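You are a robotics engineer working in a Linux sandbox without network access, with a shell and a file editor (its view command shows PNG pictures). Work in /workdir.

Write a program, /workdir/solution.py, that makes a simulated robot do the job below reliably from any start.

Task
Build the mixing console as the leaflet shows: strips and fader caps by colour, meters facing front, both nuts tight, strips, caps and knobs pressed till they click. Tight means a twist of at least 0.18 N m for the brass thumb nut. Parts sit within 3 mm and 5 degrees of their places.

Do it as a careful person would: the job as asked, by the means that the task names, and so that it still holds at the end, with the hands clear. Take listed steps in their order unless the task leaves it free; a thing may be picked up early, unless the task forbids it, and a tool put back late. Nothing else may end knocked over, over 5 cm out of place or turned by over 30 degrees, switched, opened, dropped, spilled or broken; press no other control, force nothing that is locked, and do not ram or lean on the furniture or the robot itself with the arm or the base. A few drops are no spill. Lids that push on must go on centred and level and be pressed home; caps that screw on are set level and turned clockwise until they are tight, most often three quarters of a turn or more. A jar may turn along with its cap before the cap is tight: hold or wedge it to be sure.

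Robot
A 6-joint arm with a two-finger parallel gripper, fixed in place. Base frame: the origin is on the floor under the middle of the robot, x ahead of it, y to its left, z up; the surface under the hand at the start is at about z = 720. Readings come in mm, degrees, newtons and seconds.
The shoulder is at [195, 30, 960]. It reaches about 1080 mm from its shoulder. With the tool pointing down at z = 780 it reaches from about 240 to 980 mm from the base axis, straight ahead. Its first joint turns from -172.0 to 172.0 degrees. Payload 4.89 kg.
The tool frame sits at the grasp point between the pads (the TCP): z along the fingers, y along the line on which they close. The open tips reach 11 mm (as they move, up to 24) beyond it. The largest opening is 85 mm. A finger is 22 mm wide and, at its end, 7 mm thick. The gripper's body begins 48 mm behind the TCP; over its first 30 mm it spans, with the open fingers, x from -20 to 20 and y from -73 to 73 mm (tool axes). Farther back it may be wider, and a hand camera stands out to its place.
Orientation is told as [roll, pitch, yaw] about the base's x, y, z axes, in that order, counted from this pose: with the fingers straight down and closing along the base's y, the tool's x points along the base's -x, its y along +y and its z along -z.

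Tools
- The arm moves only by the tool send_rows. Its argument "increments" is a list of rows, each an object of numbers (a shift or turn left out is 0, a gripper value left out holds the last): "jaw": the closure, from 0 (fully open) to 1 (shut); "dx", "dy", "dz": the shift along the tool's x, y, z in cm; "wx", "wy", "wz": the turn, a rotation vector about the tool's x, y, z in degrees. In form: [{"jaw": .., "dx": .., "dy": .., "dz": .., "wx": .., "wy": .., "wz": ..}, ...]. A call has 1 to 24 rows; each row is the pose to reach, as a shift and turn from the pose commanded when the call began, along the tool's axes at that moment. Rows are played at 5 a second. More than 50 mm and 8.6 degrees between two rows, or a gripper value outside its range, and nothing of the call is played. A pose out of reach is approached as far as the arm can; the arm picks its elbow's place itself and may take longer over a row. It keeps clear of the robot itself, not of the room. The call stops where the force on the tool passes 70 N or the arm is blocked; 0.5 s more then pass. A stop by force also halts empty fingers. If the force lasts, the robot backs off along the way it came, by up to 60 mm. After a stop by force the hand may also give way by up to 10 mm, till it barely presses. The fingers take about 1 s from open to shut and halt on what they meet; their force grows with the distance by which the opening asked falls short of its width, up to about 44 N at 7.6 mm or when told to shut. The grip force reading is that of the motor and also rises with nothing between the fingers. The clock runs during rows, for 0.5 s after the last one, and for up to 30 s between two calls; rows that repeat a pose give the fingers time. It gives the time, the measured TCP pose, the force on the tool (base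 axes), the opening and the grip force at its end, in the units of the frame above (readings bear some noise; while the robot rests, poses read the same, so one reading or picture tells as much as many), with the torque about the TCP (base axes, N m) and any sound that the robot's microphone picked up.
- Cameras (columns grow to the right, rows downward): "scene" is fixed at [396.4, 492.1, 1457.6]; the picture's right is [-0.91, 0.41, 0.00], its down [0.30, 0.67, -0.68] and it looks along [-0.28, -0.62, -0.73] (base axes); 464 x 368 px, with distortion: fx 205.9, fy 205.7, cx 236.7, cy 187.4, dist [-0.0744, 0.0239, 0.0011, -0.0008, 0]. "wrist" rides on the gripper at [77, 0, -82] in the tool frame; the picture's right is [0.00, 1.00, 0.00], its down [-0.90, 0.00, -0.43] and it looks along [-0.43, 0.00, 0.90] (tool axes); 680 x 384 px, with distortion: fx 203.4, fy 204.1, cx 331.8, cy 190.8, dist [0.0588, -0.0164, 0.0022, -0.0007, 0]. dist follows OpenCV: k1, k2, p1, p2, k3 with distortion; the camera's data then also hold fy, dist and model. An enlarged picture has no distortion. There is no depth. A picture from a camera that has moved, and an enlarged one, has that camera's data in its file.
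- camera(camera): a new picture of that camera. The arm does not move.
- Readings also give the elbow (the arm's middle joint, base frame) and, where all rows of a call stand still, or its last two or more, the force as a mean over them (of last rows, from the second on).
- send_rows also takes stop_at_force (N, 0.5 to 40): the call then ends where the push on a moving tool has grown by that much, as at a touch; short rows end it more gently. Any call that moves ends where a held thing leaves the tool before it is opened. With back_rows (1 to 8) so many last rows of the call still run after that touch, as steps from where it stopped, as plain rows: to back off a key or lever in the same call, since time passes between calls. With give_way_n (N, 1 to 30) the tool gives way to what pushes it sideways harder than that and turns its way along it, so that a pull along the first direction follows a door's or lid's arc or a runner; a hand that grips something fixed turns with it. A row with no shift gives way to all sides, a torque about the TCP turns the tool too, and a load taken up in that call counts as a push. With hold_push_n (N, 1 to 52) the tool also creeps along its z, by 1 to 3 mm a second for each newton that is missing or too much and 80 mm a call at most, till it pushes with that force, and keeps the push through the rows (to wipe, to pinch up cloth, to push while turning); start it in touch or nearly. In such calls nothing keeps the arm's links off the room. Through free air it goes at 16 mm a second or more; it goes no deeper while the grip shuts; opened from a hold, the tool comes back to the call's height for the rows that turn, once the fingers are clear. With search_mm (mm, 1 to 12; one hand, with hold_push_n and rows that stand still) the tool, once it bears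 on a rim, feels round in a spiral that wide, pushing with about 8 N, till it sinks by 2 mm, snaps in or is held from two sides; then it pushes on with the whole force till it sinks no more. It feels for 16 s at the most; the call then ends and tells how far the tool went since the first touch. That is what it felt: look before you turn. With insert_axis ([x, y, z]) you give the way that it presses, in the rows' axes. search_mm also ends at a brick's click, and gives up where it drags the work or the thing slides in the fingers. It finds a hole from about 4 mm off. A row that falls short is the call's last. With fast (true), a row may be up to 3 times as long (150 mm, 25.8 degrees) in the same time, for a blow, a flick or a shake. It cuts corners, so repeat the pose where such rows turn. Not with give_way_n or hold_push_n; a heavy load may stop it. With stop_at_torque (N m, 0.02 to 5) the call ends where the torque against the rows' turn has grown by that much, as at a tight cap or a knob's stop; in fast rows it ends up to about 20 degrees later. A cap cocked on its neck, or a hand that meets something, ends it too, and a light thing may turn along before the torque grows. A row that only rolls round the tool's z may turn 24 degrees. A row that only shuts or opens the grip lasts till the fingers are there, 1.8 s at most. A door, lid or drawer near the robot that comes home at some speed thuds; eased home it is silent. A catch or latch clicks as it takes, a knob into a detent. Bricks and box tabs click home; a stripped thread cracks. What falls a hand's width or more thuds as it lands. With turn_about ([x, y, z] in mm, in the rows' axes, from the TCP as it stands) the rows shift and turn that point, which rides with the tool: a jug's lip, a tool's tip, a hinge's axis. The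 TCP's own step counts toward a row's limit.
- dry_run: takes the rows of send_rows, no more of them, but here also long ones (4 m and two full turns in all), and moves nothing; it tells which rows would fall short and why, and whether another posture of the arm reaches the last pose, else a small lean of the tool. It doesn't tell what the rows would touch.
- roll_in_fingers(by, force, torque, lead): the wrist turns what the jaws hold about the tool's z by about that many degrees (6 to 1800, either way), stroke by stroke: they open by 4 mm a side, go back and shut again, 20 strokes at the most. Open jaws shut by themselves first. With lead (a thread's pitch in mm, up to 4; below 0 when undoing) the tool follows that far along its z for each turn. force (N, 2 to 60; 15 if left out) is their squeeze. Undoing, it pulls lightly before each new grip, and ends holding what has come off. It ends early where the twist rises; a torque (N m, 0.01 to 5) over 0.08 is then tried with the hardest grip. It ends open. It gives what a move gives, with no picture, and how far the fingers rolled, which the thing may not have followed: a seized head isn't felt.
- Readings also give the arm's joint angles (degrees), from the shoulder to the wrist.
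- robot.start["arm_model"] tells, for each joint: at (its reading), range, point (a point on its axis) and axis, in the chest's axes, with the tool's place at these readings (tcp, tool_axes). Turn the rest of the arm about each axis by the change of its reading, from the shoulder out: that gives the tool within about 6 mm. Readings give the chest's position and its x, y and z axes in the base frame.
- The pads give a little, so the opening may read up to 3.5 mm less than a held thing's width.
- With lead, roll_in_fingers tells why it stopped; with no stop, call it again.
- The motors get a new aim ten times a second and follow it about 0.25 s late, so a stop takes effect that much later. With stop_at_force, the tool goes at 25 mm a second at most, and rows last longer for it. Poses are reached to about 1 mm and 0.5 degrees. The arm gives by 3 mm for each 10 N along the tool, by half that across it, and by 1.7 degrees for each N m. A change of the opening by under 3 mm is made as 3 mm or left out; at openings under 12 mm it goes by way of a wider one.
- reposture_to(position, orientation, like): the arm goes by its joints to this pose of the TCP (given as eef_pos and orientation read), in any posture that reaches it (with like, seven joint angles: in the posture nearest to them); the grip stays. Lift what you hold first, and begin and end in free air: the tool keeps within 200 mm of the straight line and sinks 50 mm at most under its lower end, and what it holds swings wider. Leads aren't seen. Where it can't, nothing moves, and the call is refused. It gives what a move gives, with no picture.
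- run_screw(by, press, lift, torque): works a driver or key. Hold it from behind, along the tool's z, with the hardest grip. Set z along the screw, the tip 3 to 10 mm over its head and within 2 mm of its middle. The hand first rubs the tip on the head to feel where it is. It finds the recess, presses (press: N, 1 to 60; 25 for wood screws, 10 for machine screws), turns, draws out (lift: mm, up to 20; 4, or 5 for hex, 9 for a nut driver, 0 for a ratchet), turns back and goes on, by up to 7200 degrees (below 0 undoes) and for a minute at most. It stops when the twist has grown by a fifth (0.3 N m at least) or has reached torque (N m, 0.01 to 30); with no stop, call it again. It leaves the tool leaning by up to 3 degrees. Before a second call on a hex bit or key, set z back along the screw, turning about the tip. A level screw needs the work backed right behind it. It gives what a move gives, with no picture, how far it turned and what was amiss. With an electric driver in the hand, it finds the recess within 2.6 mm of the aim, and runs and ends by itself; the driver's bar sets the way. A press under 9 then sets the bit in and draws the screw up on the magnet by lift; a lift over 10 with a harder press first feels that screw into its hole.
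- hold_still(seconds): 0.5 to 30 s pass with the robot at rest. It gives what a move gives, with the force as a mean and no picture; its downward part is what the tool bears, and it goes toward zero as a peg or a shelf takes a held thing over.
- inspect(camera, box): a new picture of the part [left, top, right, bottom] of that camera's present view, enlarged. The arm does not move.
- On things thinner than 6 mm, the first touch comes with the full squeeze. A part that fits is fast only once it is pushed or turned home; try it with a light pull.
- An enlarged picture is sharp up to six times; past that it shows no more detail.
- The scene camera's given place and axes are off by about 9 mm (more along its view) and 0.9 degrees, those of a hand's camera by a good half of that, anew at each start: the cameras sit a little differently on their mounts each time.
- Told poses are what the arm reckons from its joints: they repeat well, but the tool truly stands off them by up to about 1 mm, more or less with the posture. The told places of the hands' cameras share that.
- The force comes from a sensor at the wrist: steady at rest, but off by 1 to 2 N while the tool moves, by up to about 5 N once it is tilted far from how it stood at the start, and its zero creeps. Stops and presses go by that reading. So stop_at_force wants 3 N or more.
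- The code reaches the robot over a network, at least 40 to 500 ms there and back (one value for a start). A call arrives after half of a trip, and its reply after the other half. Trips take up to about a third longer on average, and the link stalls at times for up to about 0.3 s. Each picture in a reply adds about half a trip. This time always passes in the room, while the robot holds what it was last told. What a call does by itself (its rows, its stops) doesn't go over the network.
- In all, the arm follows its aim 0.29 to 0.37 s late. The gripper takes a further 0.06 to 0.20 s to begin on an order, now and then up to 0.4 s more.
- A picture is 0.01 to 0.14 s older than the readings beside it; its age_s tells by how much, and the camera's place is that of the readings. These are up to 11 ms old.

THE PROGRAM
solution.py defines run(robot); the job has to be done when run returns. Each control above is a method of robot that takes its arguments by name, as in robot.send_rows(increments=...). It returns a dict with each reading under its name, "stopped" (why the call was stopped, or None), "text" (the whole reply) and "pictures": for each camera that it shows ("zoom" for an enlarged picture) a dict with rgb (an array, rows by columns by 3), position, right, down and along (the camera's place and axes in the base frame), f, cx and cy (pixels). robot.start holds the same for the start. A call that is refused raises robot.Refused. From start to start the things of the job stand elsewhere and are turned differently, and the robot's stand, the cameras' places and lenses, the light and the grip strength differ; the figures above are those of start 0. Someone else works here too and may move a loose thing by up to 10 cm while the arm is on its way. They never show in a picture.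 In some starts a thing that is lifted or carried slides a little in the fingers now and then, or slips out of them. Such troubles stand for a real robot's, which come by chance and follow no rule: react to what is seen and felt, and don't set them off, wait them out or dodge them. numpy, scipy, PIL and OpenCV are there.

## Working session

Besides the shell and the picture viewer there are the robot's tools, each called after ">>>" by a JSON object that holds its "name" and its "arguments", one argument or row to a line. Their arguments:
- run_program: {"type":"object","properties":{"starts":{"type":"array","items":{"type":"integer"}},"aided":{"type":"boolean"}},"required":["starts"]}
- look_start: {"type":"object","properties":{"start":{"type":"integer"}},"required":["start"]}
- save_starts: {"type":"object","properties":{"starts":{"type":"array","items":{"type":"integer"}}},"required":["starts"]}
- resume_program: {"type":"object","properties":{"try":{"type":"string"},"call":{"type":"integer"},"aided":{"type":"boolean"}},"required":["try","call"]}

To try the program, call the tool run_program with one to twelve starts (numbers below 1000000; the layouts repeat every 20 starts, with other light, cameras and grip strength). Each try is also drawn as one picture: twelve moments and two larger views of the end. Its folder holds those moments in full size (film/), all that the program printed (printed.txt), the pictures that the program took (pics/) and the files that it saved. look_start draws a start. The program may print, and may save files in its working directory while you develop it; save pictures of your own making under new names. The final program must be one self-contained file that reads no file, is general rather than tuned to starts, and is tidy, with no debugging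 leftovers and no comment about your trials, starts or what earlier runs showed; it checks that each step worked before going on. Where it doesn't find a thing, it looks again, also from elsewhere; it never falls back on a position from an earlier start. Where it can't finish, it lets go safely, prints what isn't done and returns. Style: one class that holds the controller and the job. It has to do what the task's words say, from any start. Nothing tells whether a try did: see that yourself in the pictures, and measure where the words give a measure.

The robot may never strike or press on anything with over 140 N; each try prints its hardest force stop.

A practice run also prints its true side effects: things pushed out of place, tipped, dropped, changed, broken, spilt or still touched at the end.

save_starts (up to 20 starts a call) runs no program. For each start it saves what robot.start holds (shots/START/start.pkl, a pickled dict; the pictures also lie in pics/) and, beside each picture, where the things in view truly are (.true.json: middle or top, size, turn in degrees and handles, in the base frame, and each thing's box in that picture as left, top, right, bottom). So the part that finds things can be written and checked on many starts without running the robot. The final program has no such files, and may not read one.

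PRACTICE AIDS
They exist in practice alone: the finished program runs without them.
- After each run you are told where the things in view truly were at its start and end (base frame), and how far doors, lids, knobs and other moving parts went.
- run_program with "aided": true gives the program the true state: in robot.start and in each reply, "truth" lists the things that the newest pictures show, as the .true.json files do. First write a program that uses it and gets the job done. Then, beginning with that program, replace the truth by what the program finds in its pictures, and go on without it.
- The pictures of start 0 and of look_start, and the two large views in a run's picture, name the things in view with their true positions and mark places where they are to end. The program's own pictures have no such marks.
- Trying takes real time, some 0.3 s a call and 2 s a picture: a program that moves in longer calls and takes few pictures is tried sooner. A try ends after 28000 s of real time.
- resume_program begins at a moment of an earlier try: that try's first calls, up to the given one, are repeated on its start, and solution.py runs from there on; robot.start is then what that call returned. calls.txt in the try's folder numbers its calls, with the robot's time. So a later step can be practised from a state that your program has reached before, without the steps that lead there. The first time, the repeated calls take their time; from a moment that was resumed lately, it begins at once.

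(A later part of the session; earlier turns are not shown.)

```bash
cd /workdir; sed -n 340,660p dev/p2_job.py
```

```text
                for owner in owners:
                    part.pose, owner.pose = owner.pose, found.pose
                return

    def overlaps(self, part, pose):
        """Whether a part at this pose would be in the same space as a thing that is known."""
        return sunk(put(pose, core_of(part.shape)), self.solids(part)) > 2

    def seek_lost(self, view, centre, half, floor):
        """Looks in a view for the parts whose places are not known, and at each find again, enlarged."""
        for sort in dict.fromkeys(part.sort for part in self.parts):
            lost = [part for part in self.parts if part.sort == sort and part.pose is None]
            if not lost:
                continue
            kind = lost[0].kind
            count = 4 + 2 * sum(part.sort == sort for part in self.parts)
            founds = [self.settle(view, lost[0], guess)
                      for guess in likely_poses(view, kind.shape, floor, centre, half, kind.period, count)]
            for found in sorted(founds, key=lambda found: -found.evidence):
                if not lost or found.quality < 0.45 or found.share < 0.5 or self.overlaps(lost[0], found.pose):
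                    continue
                found = self.settle(self.snap(corners_of(kind.shape, found.pose), 12), lost[0], found.pose)
                owners = [part for part in lost if part.colour in (None, found.colour)]
                if owners and found.quality > 0.68:
                    owners[0].pose = found.pose
                    lost = [part for part in lost if part.pose is None]

    def survey(self, point, yaw=0.0, tilt=9.0):
        """Looks at the surroundings of a point, with the hand staying over the board."""
        x, y, _ = put(inv(self.frame), (*point[:2], self.floor))
        over = put(self.frame, (np.clip(x, -150, 100), np.clip(y, -330, 330), 15))
        self.bring_camera(over, 290, heading(self.frame) + yaw, tilt)
        view = self.snap_patch(self.frame @ shift(x, y, 15), 270, 400)
        self.check_loose(view)
        self.seek_lost(view, point, 240, self.floor)

    def find(self, part):
        """Looks where things have gone missing, then farther and from other sides till this part's place is known."""
        while self.vacated:
            self.survey(self.vacated.pop())
        places = [put(self.frame, (x, y, 0)) for x in (30, -120) for y in (290, -290, 0)]
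        places.sort(key=lambda point: 0 if part.last is None else np.linalg.norm(point - part.last[:3, 3]))
        for (yaw, tilt), point in product(((0, 9), (25, -8), (-25, 16)), places):
            if part.pose is None:
                self.survey(point, yaw, tilt)
        if part.pose is None:
            raise RuntimeError('it is not to be seen')

    def see_held(self, views):
        """Measures how the held part lies in the fingers."""
        held = self.held
        shape, screens = held.part.shape, self.screens(held.part)
        pivot = self.tool @ shift(z=tip_depth(held.grip.width) - 4)
        expected = self.tool @ held.pose
        pose, quality = fit(views, shape, expected, (0.8, 0.4, 0.3, 0.2, 0.4, 0.3), screens, pivot=pivot)
        if quality < 0.75 or apart(pose, expected)[0] > 1.2:
            for x, z, pitch in product((0, -4, 4), (0, 4), (0, -7, 7)):
                start = pivot @ shift(x, 0, z) @ turn(y=pitch) @ inv(pivot) @ expected
                other, better = fit(views, shape, start, (4, 0.4, 4, 0.3, 8, 0.3), screens, pivot=pivot)
                if better > quality + 0.05:
                    pose, quality = other, better
        if quality < 0.5:
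            raise RuntimeError('it is not seen in the fingers')
        held.pose = inv(self.tool) @ pose

    def see_frame(self, views, pivot):
        """Measures the frame's pose, by itself and by the parts on it."""
        loose = [solid for part in self.standing() if part.seated is None for solid in solids_at(part.pose, part.shape)]
        shape, screens = self.console_shape(), self.hand_solids() + loose
        frame, quality = fit(views, shape, self.frame, (3, 3, 0.4, 0, 0, 1), screens, pivot=pivot)
        for x, y in ((0, 0), (4, 0), (-4, 0), (0, 4), (0, -4)):
            if quality < 0.7:
                other, better = fit(views, shape, shift(x, y) @ self.frame, (6, 6, 0.4, 0, 0, 2), screens,
                                    reaches=(5, 3, 1.5, 1.0, 0.7), pivot=pivot)
                if better > quality:
                    frame, quality = other, better
        if quality > 0.55:
            self.set_frame(frame)
        return quality > 0.55

    def see_place(self, views, part):
        """Measures where the place of a part is."""
        pivot = shift(*self.seat_of(part)[:3, 3])
        if not self.see_frame(views, pivot):
            return False
        if part.host:
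            pose, quality = fit(views, part.host.shape, part.host.pose, (1, 1, 0.3, 0, 0, 0.5),
                                self.screens(part.host), reaches=(1.2, 0.7), pivot=pivot)
            if quality > self.SEEN:
                part.host.pose = pose
        return True

    # ------------------------------------------------------------ handling

    def plan(self, part):
        """The best way to take a part and to seat it, or None if its neighbours leave the fingers no room."""
        seat = self.seat_of(part)
        grounds = [terrain(self.solids(part), margin) for margin in (0.5, 1.2, 2.0, 3.0)]
        plans = []
        for grip in part.kind.grips:
            hand = part.pose @ grip.pose
            if not self.reaches(hand):
                continue
            for spare, cost in ((10, 0), (4, 10)):
                room = room_for(self.bulk(hand, grip.width + spare), grounds)
                if room:
                    break
            else:
                continue
            cost += grip.cost - 5 * room + 0.03 * abs(wrap(heading(hand @ DOWN)))
            for spin, extra in part.kind.spins.items():
                final = seat @ turn(z=spin) @ grip.pose
                room = room_for(self.bulk(final, grip.width + 4), grounds[:3])
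                if room and self.reaches(final):
                    extra += 0.1 * abs(wrap(heading(final @ DOWN) - heading(self.frame))) - 10 * room
                    plans.append(Record(grip=grip, opening=grip.width + spare, spin=spin, cost=cost + extra))
        return min(plans, key=lambda plan: plan.cost, default=None)

    def approach(self, part):
        """Hovers over a part and looks at it from there, till it is seen to lie where the plan has it."""
        for _ in range(6):
            self.find(part)
            plan = self.plan(part)
            if plan is None:
                raise RuntimeError('there is no room for the fingers')
            expected = part.pose
            hand = expected @ plan.grip.pose
            self.travel(at_height(hand, self.safe_heights([hand], plan.opening, 9)[0]), plan.opening)
            self.check_loose(self.snap(corners_of(part.shape, expected), 30), part)
            if part.pose is not None and np.all(np.array(apart(part.pose, expected)) < (3, 8)):
                return plan
        raise RuntimeError('it does not stay in its place')

    def pick(self, part):
        plan = self.approach(part)
        if not self.move(part.pose @ plan.grip.pose, pace=3, touch=5):
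            raise RuntimeError('the fingers met something')
        self.jaws(0)
        if abs(self.gap - plan.grip.width) > 2.5:
            self.jaws(plan.opening)
            raise RuntimeError('the fingers did not close on it')
        seen, pose = inv(self.tool) @ part.pose, inv(plan.grip.pose)
        pose[[0, 2], 3] = seen[[0, 2], 3]
        self.held = Record(part=part, grip=plan.grip, pose=pose, spin=plan.spin)

    def goal(self, height=0.0):
        """The pose of the hand at which the held part is at this height over its seat."""
        held = self.held
        return self.seat_of(held.part) @ shift(z=height) @ turn(z=held.spin) @ inv(held.pose)

    def height(self):
        """How far the held part is over its seat."""
        return (inv(self.seat_of(self.held.part)) @ self.tool @ self.held.pose)[2, 3]

    def line_up(self):
        """Holds the part over its place and measures the two against each other."""
        part = self.held.part
        for _ in range(3):
            self.travel(self.goal(part.kind.entry + 14))
            before = self.goal()
            corners = corners_of(part.shape, self.tool @ self.held.pose)
            views = [self.snap(np.vstack([corners, self.seat_of(part)[:3, 3]]), 35)]
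            if part.sort == 'bridge':
                hole = min(put(self.frame, STUDS), key=lambda stud: np.linalg.norm(stud - views[0].pose[:3, 3]))
                views.append(self.snap([hole, hole + (part.kind.entry + 14) * Z], 35))
            self.see_held(views)
            if not self.see_place(views, part):
                self.find_frame()
            elif np.all(np.array(apart(before, self.goal())) < (3, 2.5)):
                return
        raise RuntimeError('it cannot be lined up with its place')

    def enter(self, feel):
        """Lowers the held part into or onto its place. If it stands on a rim, it may feel round for the way in."""
        entry = self.held.part.kind.entry
        self.move(self.goal(entry + 3), pace=6)
        self.move(self.goal(-1), pace=1.5, touch=4)
        if feel and self.height() > 0.6 * entry:
            self.press(10, search_mm=3)
        return self.height() < 0.6 * entry

    def push_home(self):
        """Presses the held part till it clicks; the bridge only has to lie on its seat."""
        part = self.held.part
        if part.sort == 'bridge':
            self.press(part.kind.push)
            home = self.height() < 1.5
        else:
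            for force in (part.kind.push, part.kind.push + 10):
                self.press(force, 6)
                if 'snap' in self.heard:
                    break
            home = 'snap' in self.heard
        self.press(2)
        if not home and part.sort != 'bridge':
            home = not self.move(self.aim @ shift(z=-4), pace=0.5, touch=4)
        if home:
            self.let_go()
        return home

    def screw_on(self):
        """Turns the held nut down its thread till it is tight."""
        self.press(self.held.part.kind.push)
        if self.height() > THREAD + 1.5:
            return False
        self.held = None
        for _ in range(6):
            reply = self.note(self.robot.roll_in_fingers(by=1800, force=15, torque=0.25, lead=1.0))
            self.aim = self.tool
            if 'rose to the torque' in reply['text']:
                return True
        raise RuntimeError('it does not get tight')

    def let_go(self):
        width, self.held = self.held.grip.width, None
        self.jaws(width + 4)

    def sits(self, part, view):
        """Whether a view shows a part in its place; if so, its pose on the frame is noted."""
        seat, period = self.seat_of(part), part.kind.period
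        place = seat @ turn(z=heading(part.pose) - heading(seat)) if period < 360 else seat
        pose, quality = fit([view], part.shape, place, (1, 1, 0, 0, 0, 1.5 * (period > 0)), self.screens(part))
        if quality < 0.5 or np.any(np.array(apart(pose, place)) > (2.2, 3.5)):
            return False
        part.pose, part.seated = pose, inv(self.frame) @ pose
        return True

    def review(self, parts):
        """Looks at the console from above, and from other sides if need be. Parts not seen in place count as lost."""
        unseen = list(parts)
        for yaw, tilt in ((0, 10), (60, -5), (-60, 0)):
            self.bring_camera(put(self.frame, (0, 0, 45)), 220, heading(self.frame) + yaw, tilt)
            view = self.snap_patch(self.frame @ shift(z=45), 200, 280)
            if not self.see_frame([view], shift(*self.frame[:3, 3])):
                self.find_frame()
                continue
            unseen = [part for part in unseen if not self.sits(part, view)]
            if not unseen:
                return
        for part in unseen:
            self.lose(part)

    def assemble(self, part):
        self.pick(part)
        for attempt in range(4):
            self.line_up()
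            self.heard = ''
            seated = inv(self.frame) @ self.seat_of(part) @ turn(z=self.held.spin)
            if self.enter(attempt > 0) and (self.screw_on() if part.sort == 'nut' else self.push_home()):
                break
            self.rise(part.kind.entry + 10 - self.height())
        else:
            raise RuntimeError('it does not go into its place')
        part.seated, part.pose = seated, self.frame @ seated
        self.rise(30)
        if part.sort == 'bridge' or not self.sits(part, self.snap(corners_of(part.shape, part.pose), 25)):
            self.review([part])
        if part.seated is None:
            raise RuntimeError('it is not seen in its place')
        part.done = True

    def recover(self, part):
        """Gets the hand clear and empty after a setback."""
        self.rise(35)
        if self.held:
            hand = part.pose @ inv(self.held.pose)
            self.travel(shift(z=8) @ hand)
            self.move(shift(z=-6) @ hand, pace=1.5, touch=4)
            self.let_go()
            self.rise(35)

    def get_bearings(self):
        """Finds the frame, reads its labels and looks over the parts on either side of it."""
        for attempt in range(3):
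            try:
                self.find_frame()
                self.steps = steps_of(self.calibrate_camera())
                break
            except RuntimeError as setback:
                print(f'console frame: {setback}')
        else:
            raise RuntimeError('the console frame cannot be measured')
        self.parts = [part for parts in self.steps for part in parts]
        for side in (-290, 290):
            self.survey(put(self.frame, (30, side, 0)))

    def work(self):
        """Goes through the steps in their order; within one, a part that gave trouble waits for the others."""
        while True:
            waiting = next((waiting for parts in self.steps
                            if (waiting := [part for part in parts if not part.done])), None)
            if waiting is None:
                return
            part = min(waiting, key=lambda part: part.setbacks)
            if part.setbacks >= self.TRIES:
                raise RuntimeError(f'the {part.name} was tried too often')
            try:
                self.assemble(part)
                print(f'{part.name}: in place')
                if len(waiting) == 1:
                    self.review([part for part in self.parts if part.done])
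            except (RuntimeError, self.robot.Refused) as setback:
                print(f'{part.name}: {setback}')
                part.setbacks += 1
                self.recover(part)

    def build(self):
        try:
            self.get_bearings()
            self.work()
        except (RuntimeError, self.robot.Refused) as trouble:
            print(f'stopped: {trouble}')
        self.rise(60)
        undone = [part.name for part in self.parts if not part.done] if self.parts else ['everything']
        print(f'not done: {", ".join(undone)}' if undone else 'the console is built')


def run(robot):
    ConsoleBuilder(robot).build()
```

```bash
cd /workdir; cat dev/p3_dbg.py; cat dev/f1.py; cat dev/data.py; cat dev/fall.sh; cat dev/show.py; cat dev/x_data2.py
```

```text
# ======== development only ========
import pickle as _pk, time as _tm, traceback as _tb
np.set_printoptions(precision=2, suppress=True, linewidth=200)
_B = ConsoleBuilder
_log = open('log.txt', 'w')
_S = Record(n=0, b=None, truth=[], clock=0, t0=_tm.time())
_print = print
def L(*a):
    _print(f'[{_S.clock:6.1f} c{_S.n}]', *a, file=_log, flush=True)
def print(*a):
    L('>>>', *a)
    if 'in place' not in a[0] or 'not' in a[0]: _print(f'c{_S.n}', *a)
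def _s(T): return None if T is None else np.r_[T[:3, 3], six_of(turn(z=-heading(T)) @ T)[3:5], heading(T)].round(2).tolist()
_STD = ('clock', 'eef_pos', 'orientation', 'contact_force', 'wrist_torque', 'finger_gap', 'gripper_force', 'joint angles', 'elbow', 'joints allow', 'chest', 'mean force')
_known = []
def _truth(t):
    for o in (t if isinstance(t, list) else t.get('things', [])):
        if 'yaw' not in o: continue
        v = np.r_[o['centre'], o['yaw'] / 2, o['tilt'] / 2]
        if not any(n == o['name'] and np.abs(v - w).max() < 3 for n, w in _known):
            _known.append((o['name'], v)); L('TRUE', o['name'], o['centre'], 'yaw', wrap(o['yaw'] + 90), 'tilt', o['tilt'], o['foot_top_z'])
class _Robot:
    def __init__(s, r): s._r = r; s.start = r.start; s.Refused = r.Refused; s.pics = 0
    def __getattr__(s, k):
        f = getattr(s._r, k)
        def g(**kw):
            r = f(**kw); _S.n += 1
            if r.get('truth'): _S.truth = r['truth']; _truth(r['truth'])
            if 'eef_pos' in r:
                _S.clock = r['clock']; ex = ' | '.join(l for l in r['text'].split('\n') if l and not l.startswith(_STD))
                L('  ', k, {a: b for a, b in kw.items() if a != 'increments'} or '', r['eef_pos'], r['orientation'], 'F', r['contact_force'], 'g', r['finger_gap'], ex[:230])
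            else:
                s.pics += 1; L('  ', k, 'pic', s.pics, kw.get('box'))
            return r
        return g
_fit = fit
def fit(views, shape, pose, freedom, *a, **k):
    p, q = _fit(views, shape, pose, freedom, *a, **k); _S.q = q; _S.qs = getattr(_S, 'qs', [])[-30:] + [round(q, 2)]
    return p, q
def _wrap(name, after):
    f = getattr(_B, name)
    def g(s, *a, **k):
        _S.qs = []; pre = Record(held=s.held and s.held.pose.copy(), frame=s.frame, poses={p.name: p.pose for p in s.parts})
        r = None
        try:
            r = f(s, *a, **k); return r
        finally:
            try: after(s, pre, r, *a)
            except Exception as e: L('dbg', name, repr(e))
    setattr(_B, name, g)
def _changes(tag):
    def f(s, pre, r, *a):
        for p in s.parts:
            o = pre.poses[p.name]
            if p.pose is not o and (o is None or p.pose is None or len(a) > 1 and a[1] is p or apart(o, p.pose)[0] > 1): L(tag, p.name, _s(o), '->', _s(p.pose))
        L(tag, 'q', _S.qs)
    return f
_wrap('check_loose', _changes('check')); _wrap('seek_lost', _changes('seek'))
_wrap('find_frame', lambda s, pre, r: L('frame', _s(s.frame), _S.qs))
_wrap('calibrate_camera', lambda s, pre, r: L('calib', six_of(s.mount_error), _s(s.frame), r, s.white, _S.qs))
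_wrap('see_held', lambda s, pre, r, v: L('HELD', s.held.part.name, six_of(s.held.pose @ inv(pre.held))[3:], (s.held.pose - pre.held)[:3, 3], _S.qs))
_wrap('see_place', lambda s, pre, r, v, p: L('PLACE', p.name, 'frame', _s(s.frame), 'seat', _s(s.seat_of(p)), 'nominal', _s(s.frame @ (p.host.seat if p.host else np.eye(4)) @ p.seat), _S.qs))
_wrap('plan', lambda s, pre, r, p: L('plan', p.name, r and (r.grip.width, _s(p.pose @ r.grip.pose @ DOWN), r.opening, r.spin, round(r.cost, 1))))
_wrap('press', lambda s, pre, r, *a: s.held and L('pressed', a, 'height', round(s.height(), 2), 'off', six_of(inv(s.goal()) @ s.tool)))
_wrap('enter', lambda s, pre, r, *a: s.held and L('ENTER', s.held.part.name, r, a, 'height', round(s.height(), 2), 'off', six_of(inv(s.goal()) @ s.tool)))
def _conf(s, pre, r, p, v): L('SITS', r, p.name, _s(inv(s.seat_of(p)) @ _S.p), _S.qs)
_fit2 = fit
def fit(*a, **k):
    r = _fit2(*a, **k); _S.p = r[0]; return r
_wrap('sits', _conf)
_wrap('see_frame', lambda s, pre, r, *a: L('see_frame', _s(s.frame), _S.qs))
_mv = _B.follow
def _mv2(s, poses, *a, **k):
    r = _mv(s, poses, *a, **k); goal = poses[-1]
    if s.held: L('      landed', r, (s.tool - goal)[:3, 3], six_of(inv(goal) @ s.tool)[3:])
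    return r
_B.follow = _mv2
_snap = _B.snap
def _snap2(s, *a, **k):
    v = _snap(s, *a, **k)
    _pk.dump(dict(pic=s.robot.pics, rgb=v.rgb.astype(np.uint8), told=v.told, pose=v.pose, f=v.f, centre=v.centre, tool=s.tool, gap=s.gap, frame=s.frame, floor=s.floor, white=s.white,
                  parts={p.name: (p.pose, p.seated) for p in s.parts}, held=s.held and (s.held.part.name, s.held.pose)), open(f'v{s.robot.pics:03d}.pkl', 'wb'))
    return v
_B.snap = _snap2
_run = run
def run(robot):
    try: _run(_Robot(robot))
    except BaseException: L(_tb.format_exc()); _print(_tb.format_exc()[-900:])
    _print('clock', _S.clock, 'calls', _S.n, 'cpu', round(_tm.process_time()), 'real', round(_tm.time() - _S.t0))
import sys; sys.path.insert(0,'/workdir/dev')
from data import *
import copy
def heights_at(ground,points):
    cells=np.int32(np.clip(2*(points[:,:2]-ground.origin)+0.5,0,np.array(ground.heights.shape[::-1])-1)); return ground.heights[cells[:,1],cells[:,0]]
def eul(order,*t): return Rotation.from_euler(order,lattice(*t),degrees=True).as_matrix()
ROUND=np.array([Rotation.align_vectors([d],[Z])[0].as_matrix() for d in directions(15)])
TURNS={'strip':eul('ZYX',np.arange(0,360,7.5),(-24,-12,0,12,24),np.arange(0,360,22.5)),
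 'bridge':eul('ZXY',np.arange(0,360,6),(-20,-10,0,10,20),np.arange(0,360,30)),
 'cap':eul('ZYX',np.arange(0,360,15),np.arange(0,91,22.5),np.arange(0,180,22.5)),
 'nut':ROUND,'knob':ROUND}
def search(b,part,views,point,half=85):
    shape=copy.copy(part.shape); shape.edges=shape.edges.copy(); shape.edges[:,16]=np.maximum(shape.edges[:,16],.5)
    middle,radius=middle_of(shape); st=max(2,radius/22); core=core_of(shape)
    solids=[s for s in b.solids(part) if np.all(s.corners.min(0)[:2]<point[:2]+half+radius+50) and np.all(s.corners.max(0)[:2]>point[:2]-half-radius-50)]
    places=lattice(*(np.arange(c-half,c+half,st) for c in point[:2]),np.arange(TABLE,b.floor+110,1.5*st))
    thick=np.ptp(corners_of(shape),axis=0).min()/2
    places=places[(places[:,2]>heights_at(terrain(solids,.5),places)+thick-3)&(places[:,2]<heights_at(terrain(solids,.7*radius),places)+thick+8+.1*radius)]
    def poses(places): return (p for p in islice(tumbled_poses(views,shape,TURNS[part.sort],places,solids),400) if sunk(put(p,core),solids)<1.5*st)
    def judge(c):
        pose,q=fit(views,shape,c,(6,6,6,12,12,12),solids,reaches=(max(3,1.5*st),2.2,1.5,1,.8),pivot=shift(*put(c,middle)))
        fs=[match(v,e,pose,.8) for v in views if len(e:=showing(v,shape,pose,solids))>7]
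        ev=sum((agreement(f)-.4)*f.weight.sum() for f in fs)
        col=colour_of(np.vstack([paint_of(v,shape,pose,solids) for v in views]),b.white); sk=sunk(put(pose,core),solids)
        return Record(pose=pose,start=c,q=q,ev=ev,colour=col,sunk=sk,worth=ev/shape.edges[:,16].sum()-.5*(sk>2.5)-.7*(part.colour not in (None,col)))
    t=time.time(); spots=[]
    for p in poses(places):
        if all(np.linalg.norm(put(p,middle)-s)>8+radius/3 for s in spots): spots.append(put(p,middle))
        if len(spots)==(4 if radius>30 else 8): break
    t1=time.time()-t; out=[]
    size=np.ptp(corners_of(shape),axis=0); long=np.eye(3)[size.argmax()]
    moves=[turn(*180*a) for a in np.eye(3)]+[turn(*a*long) for a in (90,-90)]+[shift(*k*radius*long) for k in (-.3,-.2,-.1,.1,.2,.3)]*int(radius>30)+[turn(*a*long) for a in (15,-15)]
    for k,s in enumerate(spots):
        best=max((judge(p) for p in islice(poses(places[np.linalg.norm(places-s,axis=1)<8+radius/2.5]),10)),key=lambda o:o.worth,default=None)
        if best: best.k=k; out.append(best)
    t2=time.time()-t-t1
    out.sort(key=lambda o:-o.worth)
    for i in range(min(2,len(out))):
        for _ in range(3):
            o=max((judge(out[i].pose@shift(*middle)@m@shift(*-middle)) for m in moves),key=lambda o:o.worth)
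            if o.worth<out[i].worth+.02: break
            o.k=out[i].k; out[i]=o
    out.sort(key=lambda o:-o.worth)
    return out,shape,(round(t1),round(t2),round(time.time()-t-t1-t2))
if __name__=='__main__':
  for i in map(int,sys.argv[1:]):
    b,part,views,point,T=drop(FILES[i]); out,shape,info=search(b,part,views,point)
    middle,_=middle_of(shape)
    err=lambda p:min([(np.linalg.norm(put(p,middle)-o['centre']),lean(p)-o['tilt']) for o in T] or [(-1,0)])
    good=lambda o:err(o.pose)[0]<3 and abs(err(o.pose)[1])<8
    print(i,part.name[:12],T and T[0]['tilt'],'OK ' if out and good(out[0]) else 'BAD',' | '.join('k%d q%.2f w%.2f %s e%.0f/%.0f'%(o.k,o.q,o.worth,o.colour,*err(o.pose)) for o in out[:2]),info,flush=True)
    pickle.dump(out,open(f'/tmp/f{i}.pkl','wb'))
exec(open('/workdir/dev/off.py').read().split("if __name__")[0])
import time
def drop(path):
    d=pickle.load(open(path,'rb'))
    b=ConsoleBuilder(types.SimpleNamespace(start=_start))
    b.frame=b.site=d['frame']; b.floor=d['floor']; b.white=d['white']; b.surroundings=surroundings_model()
    b.steps=steps_of(['red','yellow','green','blue','white']); b.parts=[p for s in b.steps for p in s]
    for p in b.parts: p.pose,p.seated=d['parts'][p.name]
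    b.P={p.name:p for p in b.parts}; b.tool=shift(0,0,2000)
    views=[]
    for v in d['views']:
        rgb=v['rgb'].astype(np.float32)
        views.append(Record(rgb=rgb,tone=np.sqrt(rgb+8),told=v['told'],pose=v['pose'],blurred={},f=v['f'],dist=None,centre=v['centre'],size=np.array(rgb.shape[1::-1]),screens=v['screens']))
    part=b.P[d['name']]
    key={'strip':f'{part.colour} ','bridge':'meter','nut':'brass','cap':f'{part.colour} fader','knob':'gain'}[part.sort]
    T=[o for o in d['truth'] if o['name'].startswith(key) and (part.sort!='strip' or 'strip' in o['name'])]
    T.sort(key=lambda o:np.linalg.norm(np.array(o['centre'][:2])-d['point'][:2]))
    return b,part,views,d['point'],T
FILES=sorted(glob.glob('/workdir/runs/*/d[0-9]*.pkl'))
if __name__=='__main__':
    for i,f in enumerate(FILES):
        b,part,views,point,T=drop(f)
        print(i,f[14:],part.name,[(np.round(np.array(o['centre'])-point).tolist(),o['tilt']) for o in T[:1]])
export OMP_NUM_THREADS=1 OPENBLAS_NUM_THREADS=1; cd /workdir
python3 dev/f1.py $(echo "$@" | tr ' ' '\n' | sed -n '1~2p') > /tmp/o1 2>&1 & python3 dev/f1.py $(echo "$@" | tr ' ' '\n' | sed -n '2~2p') > /tmp/o2 2>&1; wait; sort -n /tmp/o1 /tmp/o2
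import sys; sys.path.insert(0,'/workdir/dev')
from data import *
ims=[]
for a in sys.argv[1:]:
    i=int(a.split(':')[0]); which=a.split(':')[1] if ':' in a else '012'
    b,part,views,point,T=drop(FILES[i]); out=pickle.load(open(f'/tmp/f{i}.pkl','rb'))
    for k in which:
        v=views[int(k)]; im=draw(v,[(part.shape,out[0].pose,b.solids(part))] if out else [])
        if T: cv2.circle(im,tuple(int(2*x) for x in project(v,np.array(T[0]['centre'])[None])[0][0]),70,(255,0,0),2)
        cv2.putText(im,str(i),(10,60),0,2,(255,255,0),4); ims.append(cv2.resize(im,(530,300),interpolation=cv2.INTER_AREA))
montage(ims,3,'/tmp/a.png',flip=False,w=530,h=300)

def _work(s):
    rng = np.random.default_rng(int(abs(s.frame[0, 3]) * 1000) % 100000)
    n = 0
    for parts in s.steps:
        for part in sorted(parts, key=lambda p: 1e3 if p.pose is None else apart(p.pose, s.frame)[0]):
            try:
                if part.sort in ('strip', 'bridge'):
                    s.assemble(part); continue
                s.pick(part)
                home = s.tool.copy()
                seat = s.seat_of(part) if not part.host or part.host.done else s.frame @ part.host.seat @ part.seat
                goal = seat @ shift(z=part.kind.entry + 14) @ turn(z=s.held.spin) @ inv(s.held.pose)
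                f = rng.uniform(0.25, 1.0)
                hand = s.way(home, goal, 5); hand = hand[int(f * (len(hand) - 1))]
                wild = rng.random() < 0.85
                if wild: hand = shift(*hand[:3, 3]) @ turn(*rng.uniform(-38, 38, 2), 0) @ turn(z=rng.uniform(-50, 50)) @ shift(*-hand[:3, 3]) @ hand
                if not s.reaches(hand): hand = goal
                s.travel(at_height(hand, s.safe_heights([hand], s.gap, 8)[0] + wild * rng.uniform(0, 35)))
                last = s.tool @ s.held.pose
                s.held = None; part.pose = None
                s.send([{'jaw': 0.0}, {'jaw': 0.0}]); s.rise(50)
                radius = np.linalg.norm(corners_of(part.shape)[:, :2], axis=1).max()
                point = np.r_[last[:2, 3] + rng.uniform(-15, 15, 2), s.floor + 25]
                views = s.look_around(point, radius + 65)
                _pk.dump(dict(name=part.name, point=point, truth=_S.truth, frame=s.frame, floor=s.floor, white=s.white, parts={p.name: (p.pose, p.seated) for p in s.parts},
                              views=[dict(rgb=v.rgb.astype(np.uint8), told=v.told, pose=v.pose, f=v.f, centre=v.centre, screens=v.screens) for v in views]), open(f'd{n:02d}.pkl', 'wb'))
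                n += 1
            except Exception as e:
                _print(part.name, e); s.held = None; s.jaws(60); s.rise(50); s.vacated = []
_B.work = _work
_B.find = lambda s, part: part.pose is None and (s.survey(part.last[:3, 3]) if part.last is not None else 0) or (part.pose is None and (_ for _ in ()).throw(RuntimeError('gone')))
def _snap3(s, *a, **k): return _snap(s, *a, **k)
_B.snap = _snap3
```

```bash
cd /workdir; python3 dev/data.py | awk '{ $2=""; print }' | cut -c1-110; grep -n -i "dry" -A3 runs/018*/log.txt | head -30
```

```text
0  red strip [([4.0, -9.0, 28.0], 41)]
1  green strip [([40.0, 71.0, -9.0], 83)]
2  meter bridge [([60.0, -14.0, -7.0], 95)]
3  right nut [([-2.0, -8.0, -18.0], 0)]
4  left nut [([-15.0, 13.0, 21.0], 5)]
5  yellow fader cap [([27.0, -13.0, -5.0], 0)]
6  blue fader cap [([-6.0, -13.0, -0.0], 90)]
7  yellow strip [([-7.0, 12.0, 27.0], 39)]
8  blue strip [([-21.0, 59.0, 26.0], 56)]
9  meter bridge [([48.0, 6.0, -8.0], 95)]
10  right nut [([38.0, -35.0, -15.0], 44)]
11  left nut [([9.0, -15.0, -19.0], 0)]
12  red strip [([9.0, -4.0, 32.0], 21)]
13  white strip [([10.0, 0.0, 29.0], 39)]
14  green strip [([4.0, -9.0, -4.0], 0)]
15  meter bridge [([62.0, 17.0, -8.0], 95)]
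16  right nut [([-29.0, -43.0, -19.0], 180)]
17  left nut [([4.0, -5.0, 21.0], 0)]
18  yellow fader cap [([10.0, 3.0, -5.0], 90)]
19  blue fader cap [([3.0, -31.0, 28.0], 52)]
20  yellow strip [([19.0, 10.0, 31.0], 0)]
21  blue strip [([-12.0, -2.0, 28.0], 39)]
22  red strip [([40.0, 32.0, -9.0], 83)]
23  white strip [([-17.0, 27.0, 25.0], 83)]
24  green strip [([3.0, -0.0, -3.0], 0)]
25  meter bridge [([30.0, 9.0, -7.0], 95)]
26  left nut [([8.0, 3.0, 23.0], 25)]
27  right nut [([-53.0, -45.0, -18.0], 0)]
28  yellow strip [([14.0, -16.0, 21.0], 39)]
29  red strip [([-25.0, 57.0, -9.0], 83)]
30  white strip [([14.0, -3.0, 24.0], 32)]
31  green strip [([19.0, 63.0, 29.0], 90)]
32  meter bridge [([-20.0, -15.0, 5.0], 8)]
33  green strip [([38.0, 74.0, -9.0], 83)]
34  meter bridge [([88.0, 10.0, -5.0], 167)]
35  left nut [([-18.0, -5.0, 19.0], 30)]
36  right nut [([-3.0, -3.0, -18.0], 0)]
37  left nut [([-37.0, -38.0, -19.0], 0)]
38  right nut [([35.0, 9.0, -19.0], 0)]
39  yellow fader cap [([-10.0, -3.0, 29.0], 0)]
40  blue fader cap [([-8.0, -7.0, -20.0], 0)]
41  red fader cap [([-284.0, -11.0, -43.0], 90)]
42  white fader cap [([-6.0, 8.0, -20.0], 0)]
43  green fader cap [([54.0, 6.0, 26.0], 180)]
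44  knob of the blue strip [([-15.0, 11.0, 27.0], 0)]
45  knob of the yellow strip [([20.0, -14.0, 27.0], 0)]
46  knob of the red strip [([6.0, -7.0, -19.0], 0)]
47  knob of the green strip [([-10.0, -34.0, 27.0], 0)]
48  right nut [([-12.0, 5.0, -18.0], 0)]
49  left nut [([7.0, 3.0, 22.0], 0)]
50  yellow fader cap [([-197.0, -161.0, -47.0], 180)]
51  blue fader cap [([-11.0, -55.0, -14.0], 90)]
52  red fader cap [([6.0, -9.0, 23.0], 52)]
53  white fader cap [([30.0, -34.0, -18.0], 90)]
54  green fader cap [([14.0, 64.0, 27.0], 180)]
55  knob of the red strip [([-18.0, 30.0, 24.0], 44)]
56  knob of the green strip [([-11.0, 9.0, -17.0], 90)]
57  left nut [([99.0, 25.0, -34.0], 120)]
58  right nut [([-6.0, -7.0, -18.0], 0)]
59  yellow fader cap [([-188.0, 151.0, -47.0], 180)]
60  blue fader cap [([8.0, 6.0, 27.0], 0)]
61  red fader cap [([3.0, 15.0, -19.0], 0)]
62  white fader cap [([-9.0, 4.0, -19.0], 0)]
63  green fader cap [([-12.0, -14.0, -19.0], 0)]
64  knob of the blue strip [([1.0, -35.0, -18.0], 0)]
65  knob of the yellow strip [([16.0, -3.0, -17.0], 90)]
66  knob of the red strip [([-3.0, -2.0, 24.0], 41)]
67  knob of the green strip [([-7.0, 44.0, 24.0], 41)]
68  right nut [([-14.0, -19.0, -18.0], 180)]
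69  left nut [([-18.0, 15.0, 26.0], 0)]
70  yellow fader cap [([-9.0, -4.0, 31.0], 90)]
71  blue fader cap [([-11.0, -11.0, -19.0], 0)]
72  red fader cap [([-198.0, 75.0, -47.0], 0)]
73  white fader cap [([7.0, 6.0, -14.0], 90)]
74  green fader cap [([-15.0, -11.0, -19.0], 0)]
75  knob of the blue strip [([-15.0, -8.0, -18.0], 0)]
76  knob of the yellow strip [([-22.0, -14.0, 24.0], 90)]
77  knob of the red strip [([-18.0, -12.0, 29.0], 96)]
78  knob of the green strip [([-18.0, -26.0, -18.0], 0)]
```

```bash
cd /workdir; python3 - <<'E'
import cv2,glob,numpy as np
ims=[]
for s in (2,5,11,17):
    f=sorted(glob.glob(f'shots/{s}/pics/*scene.png'))[0]
    ims.append(cv2.resize(cv2.imread(f),None,fx=1.5,fy=1.5))
cv2.imwrite('/tmp/a.png',np.vstack([np.hstack(ims[:2]),np.hstack(ims[2:])]))
E
```

```text
(no output)
```

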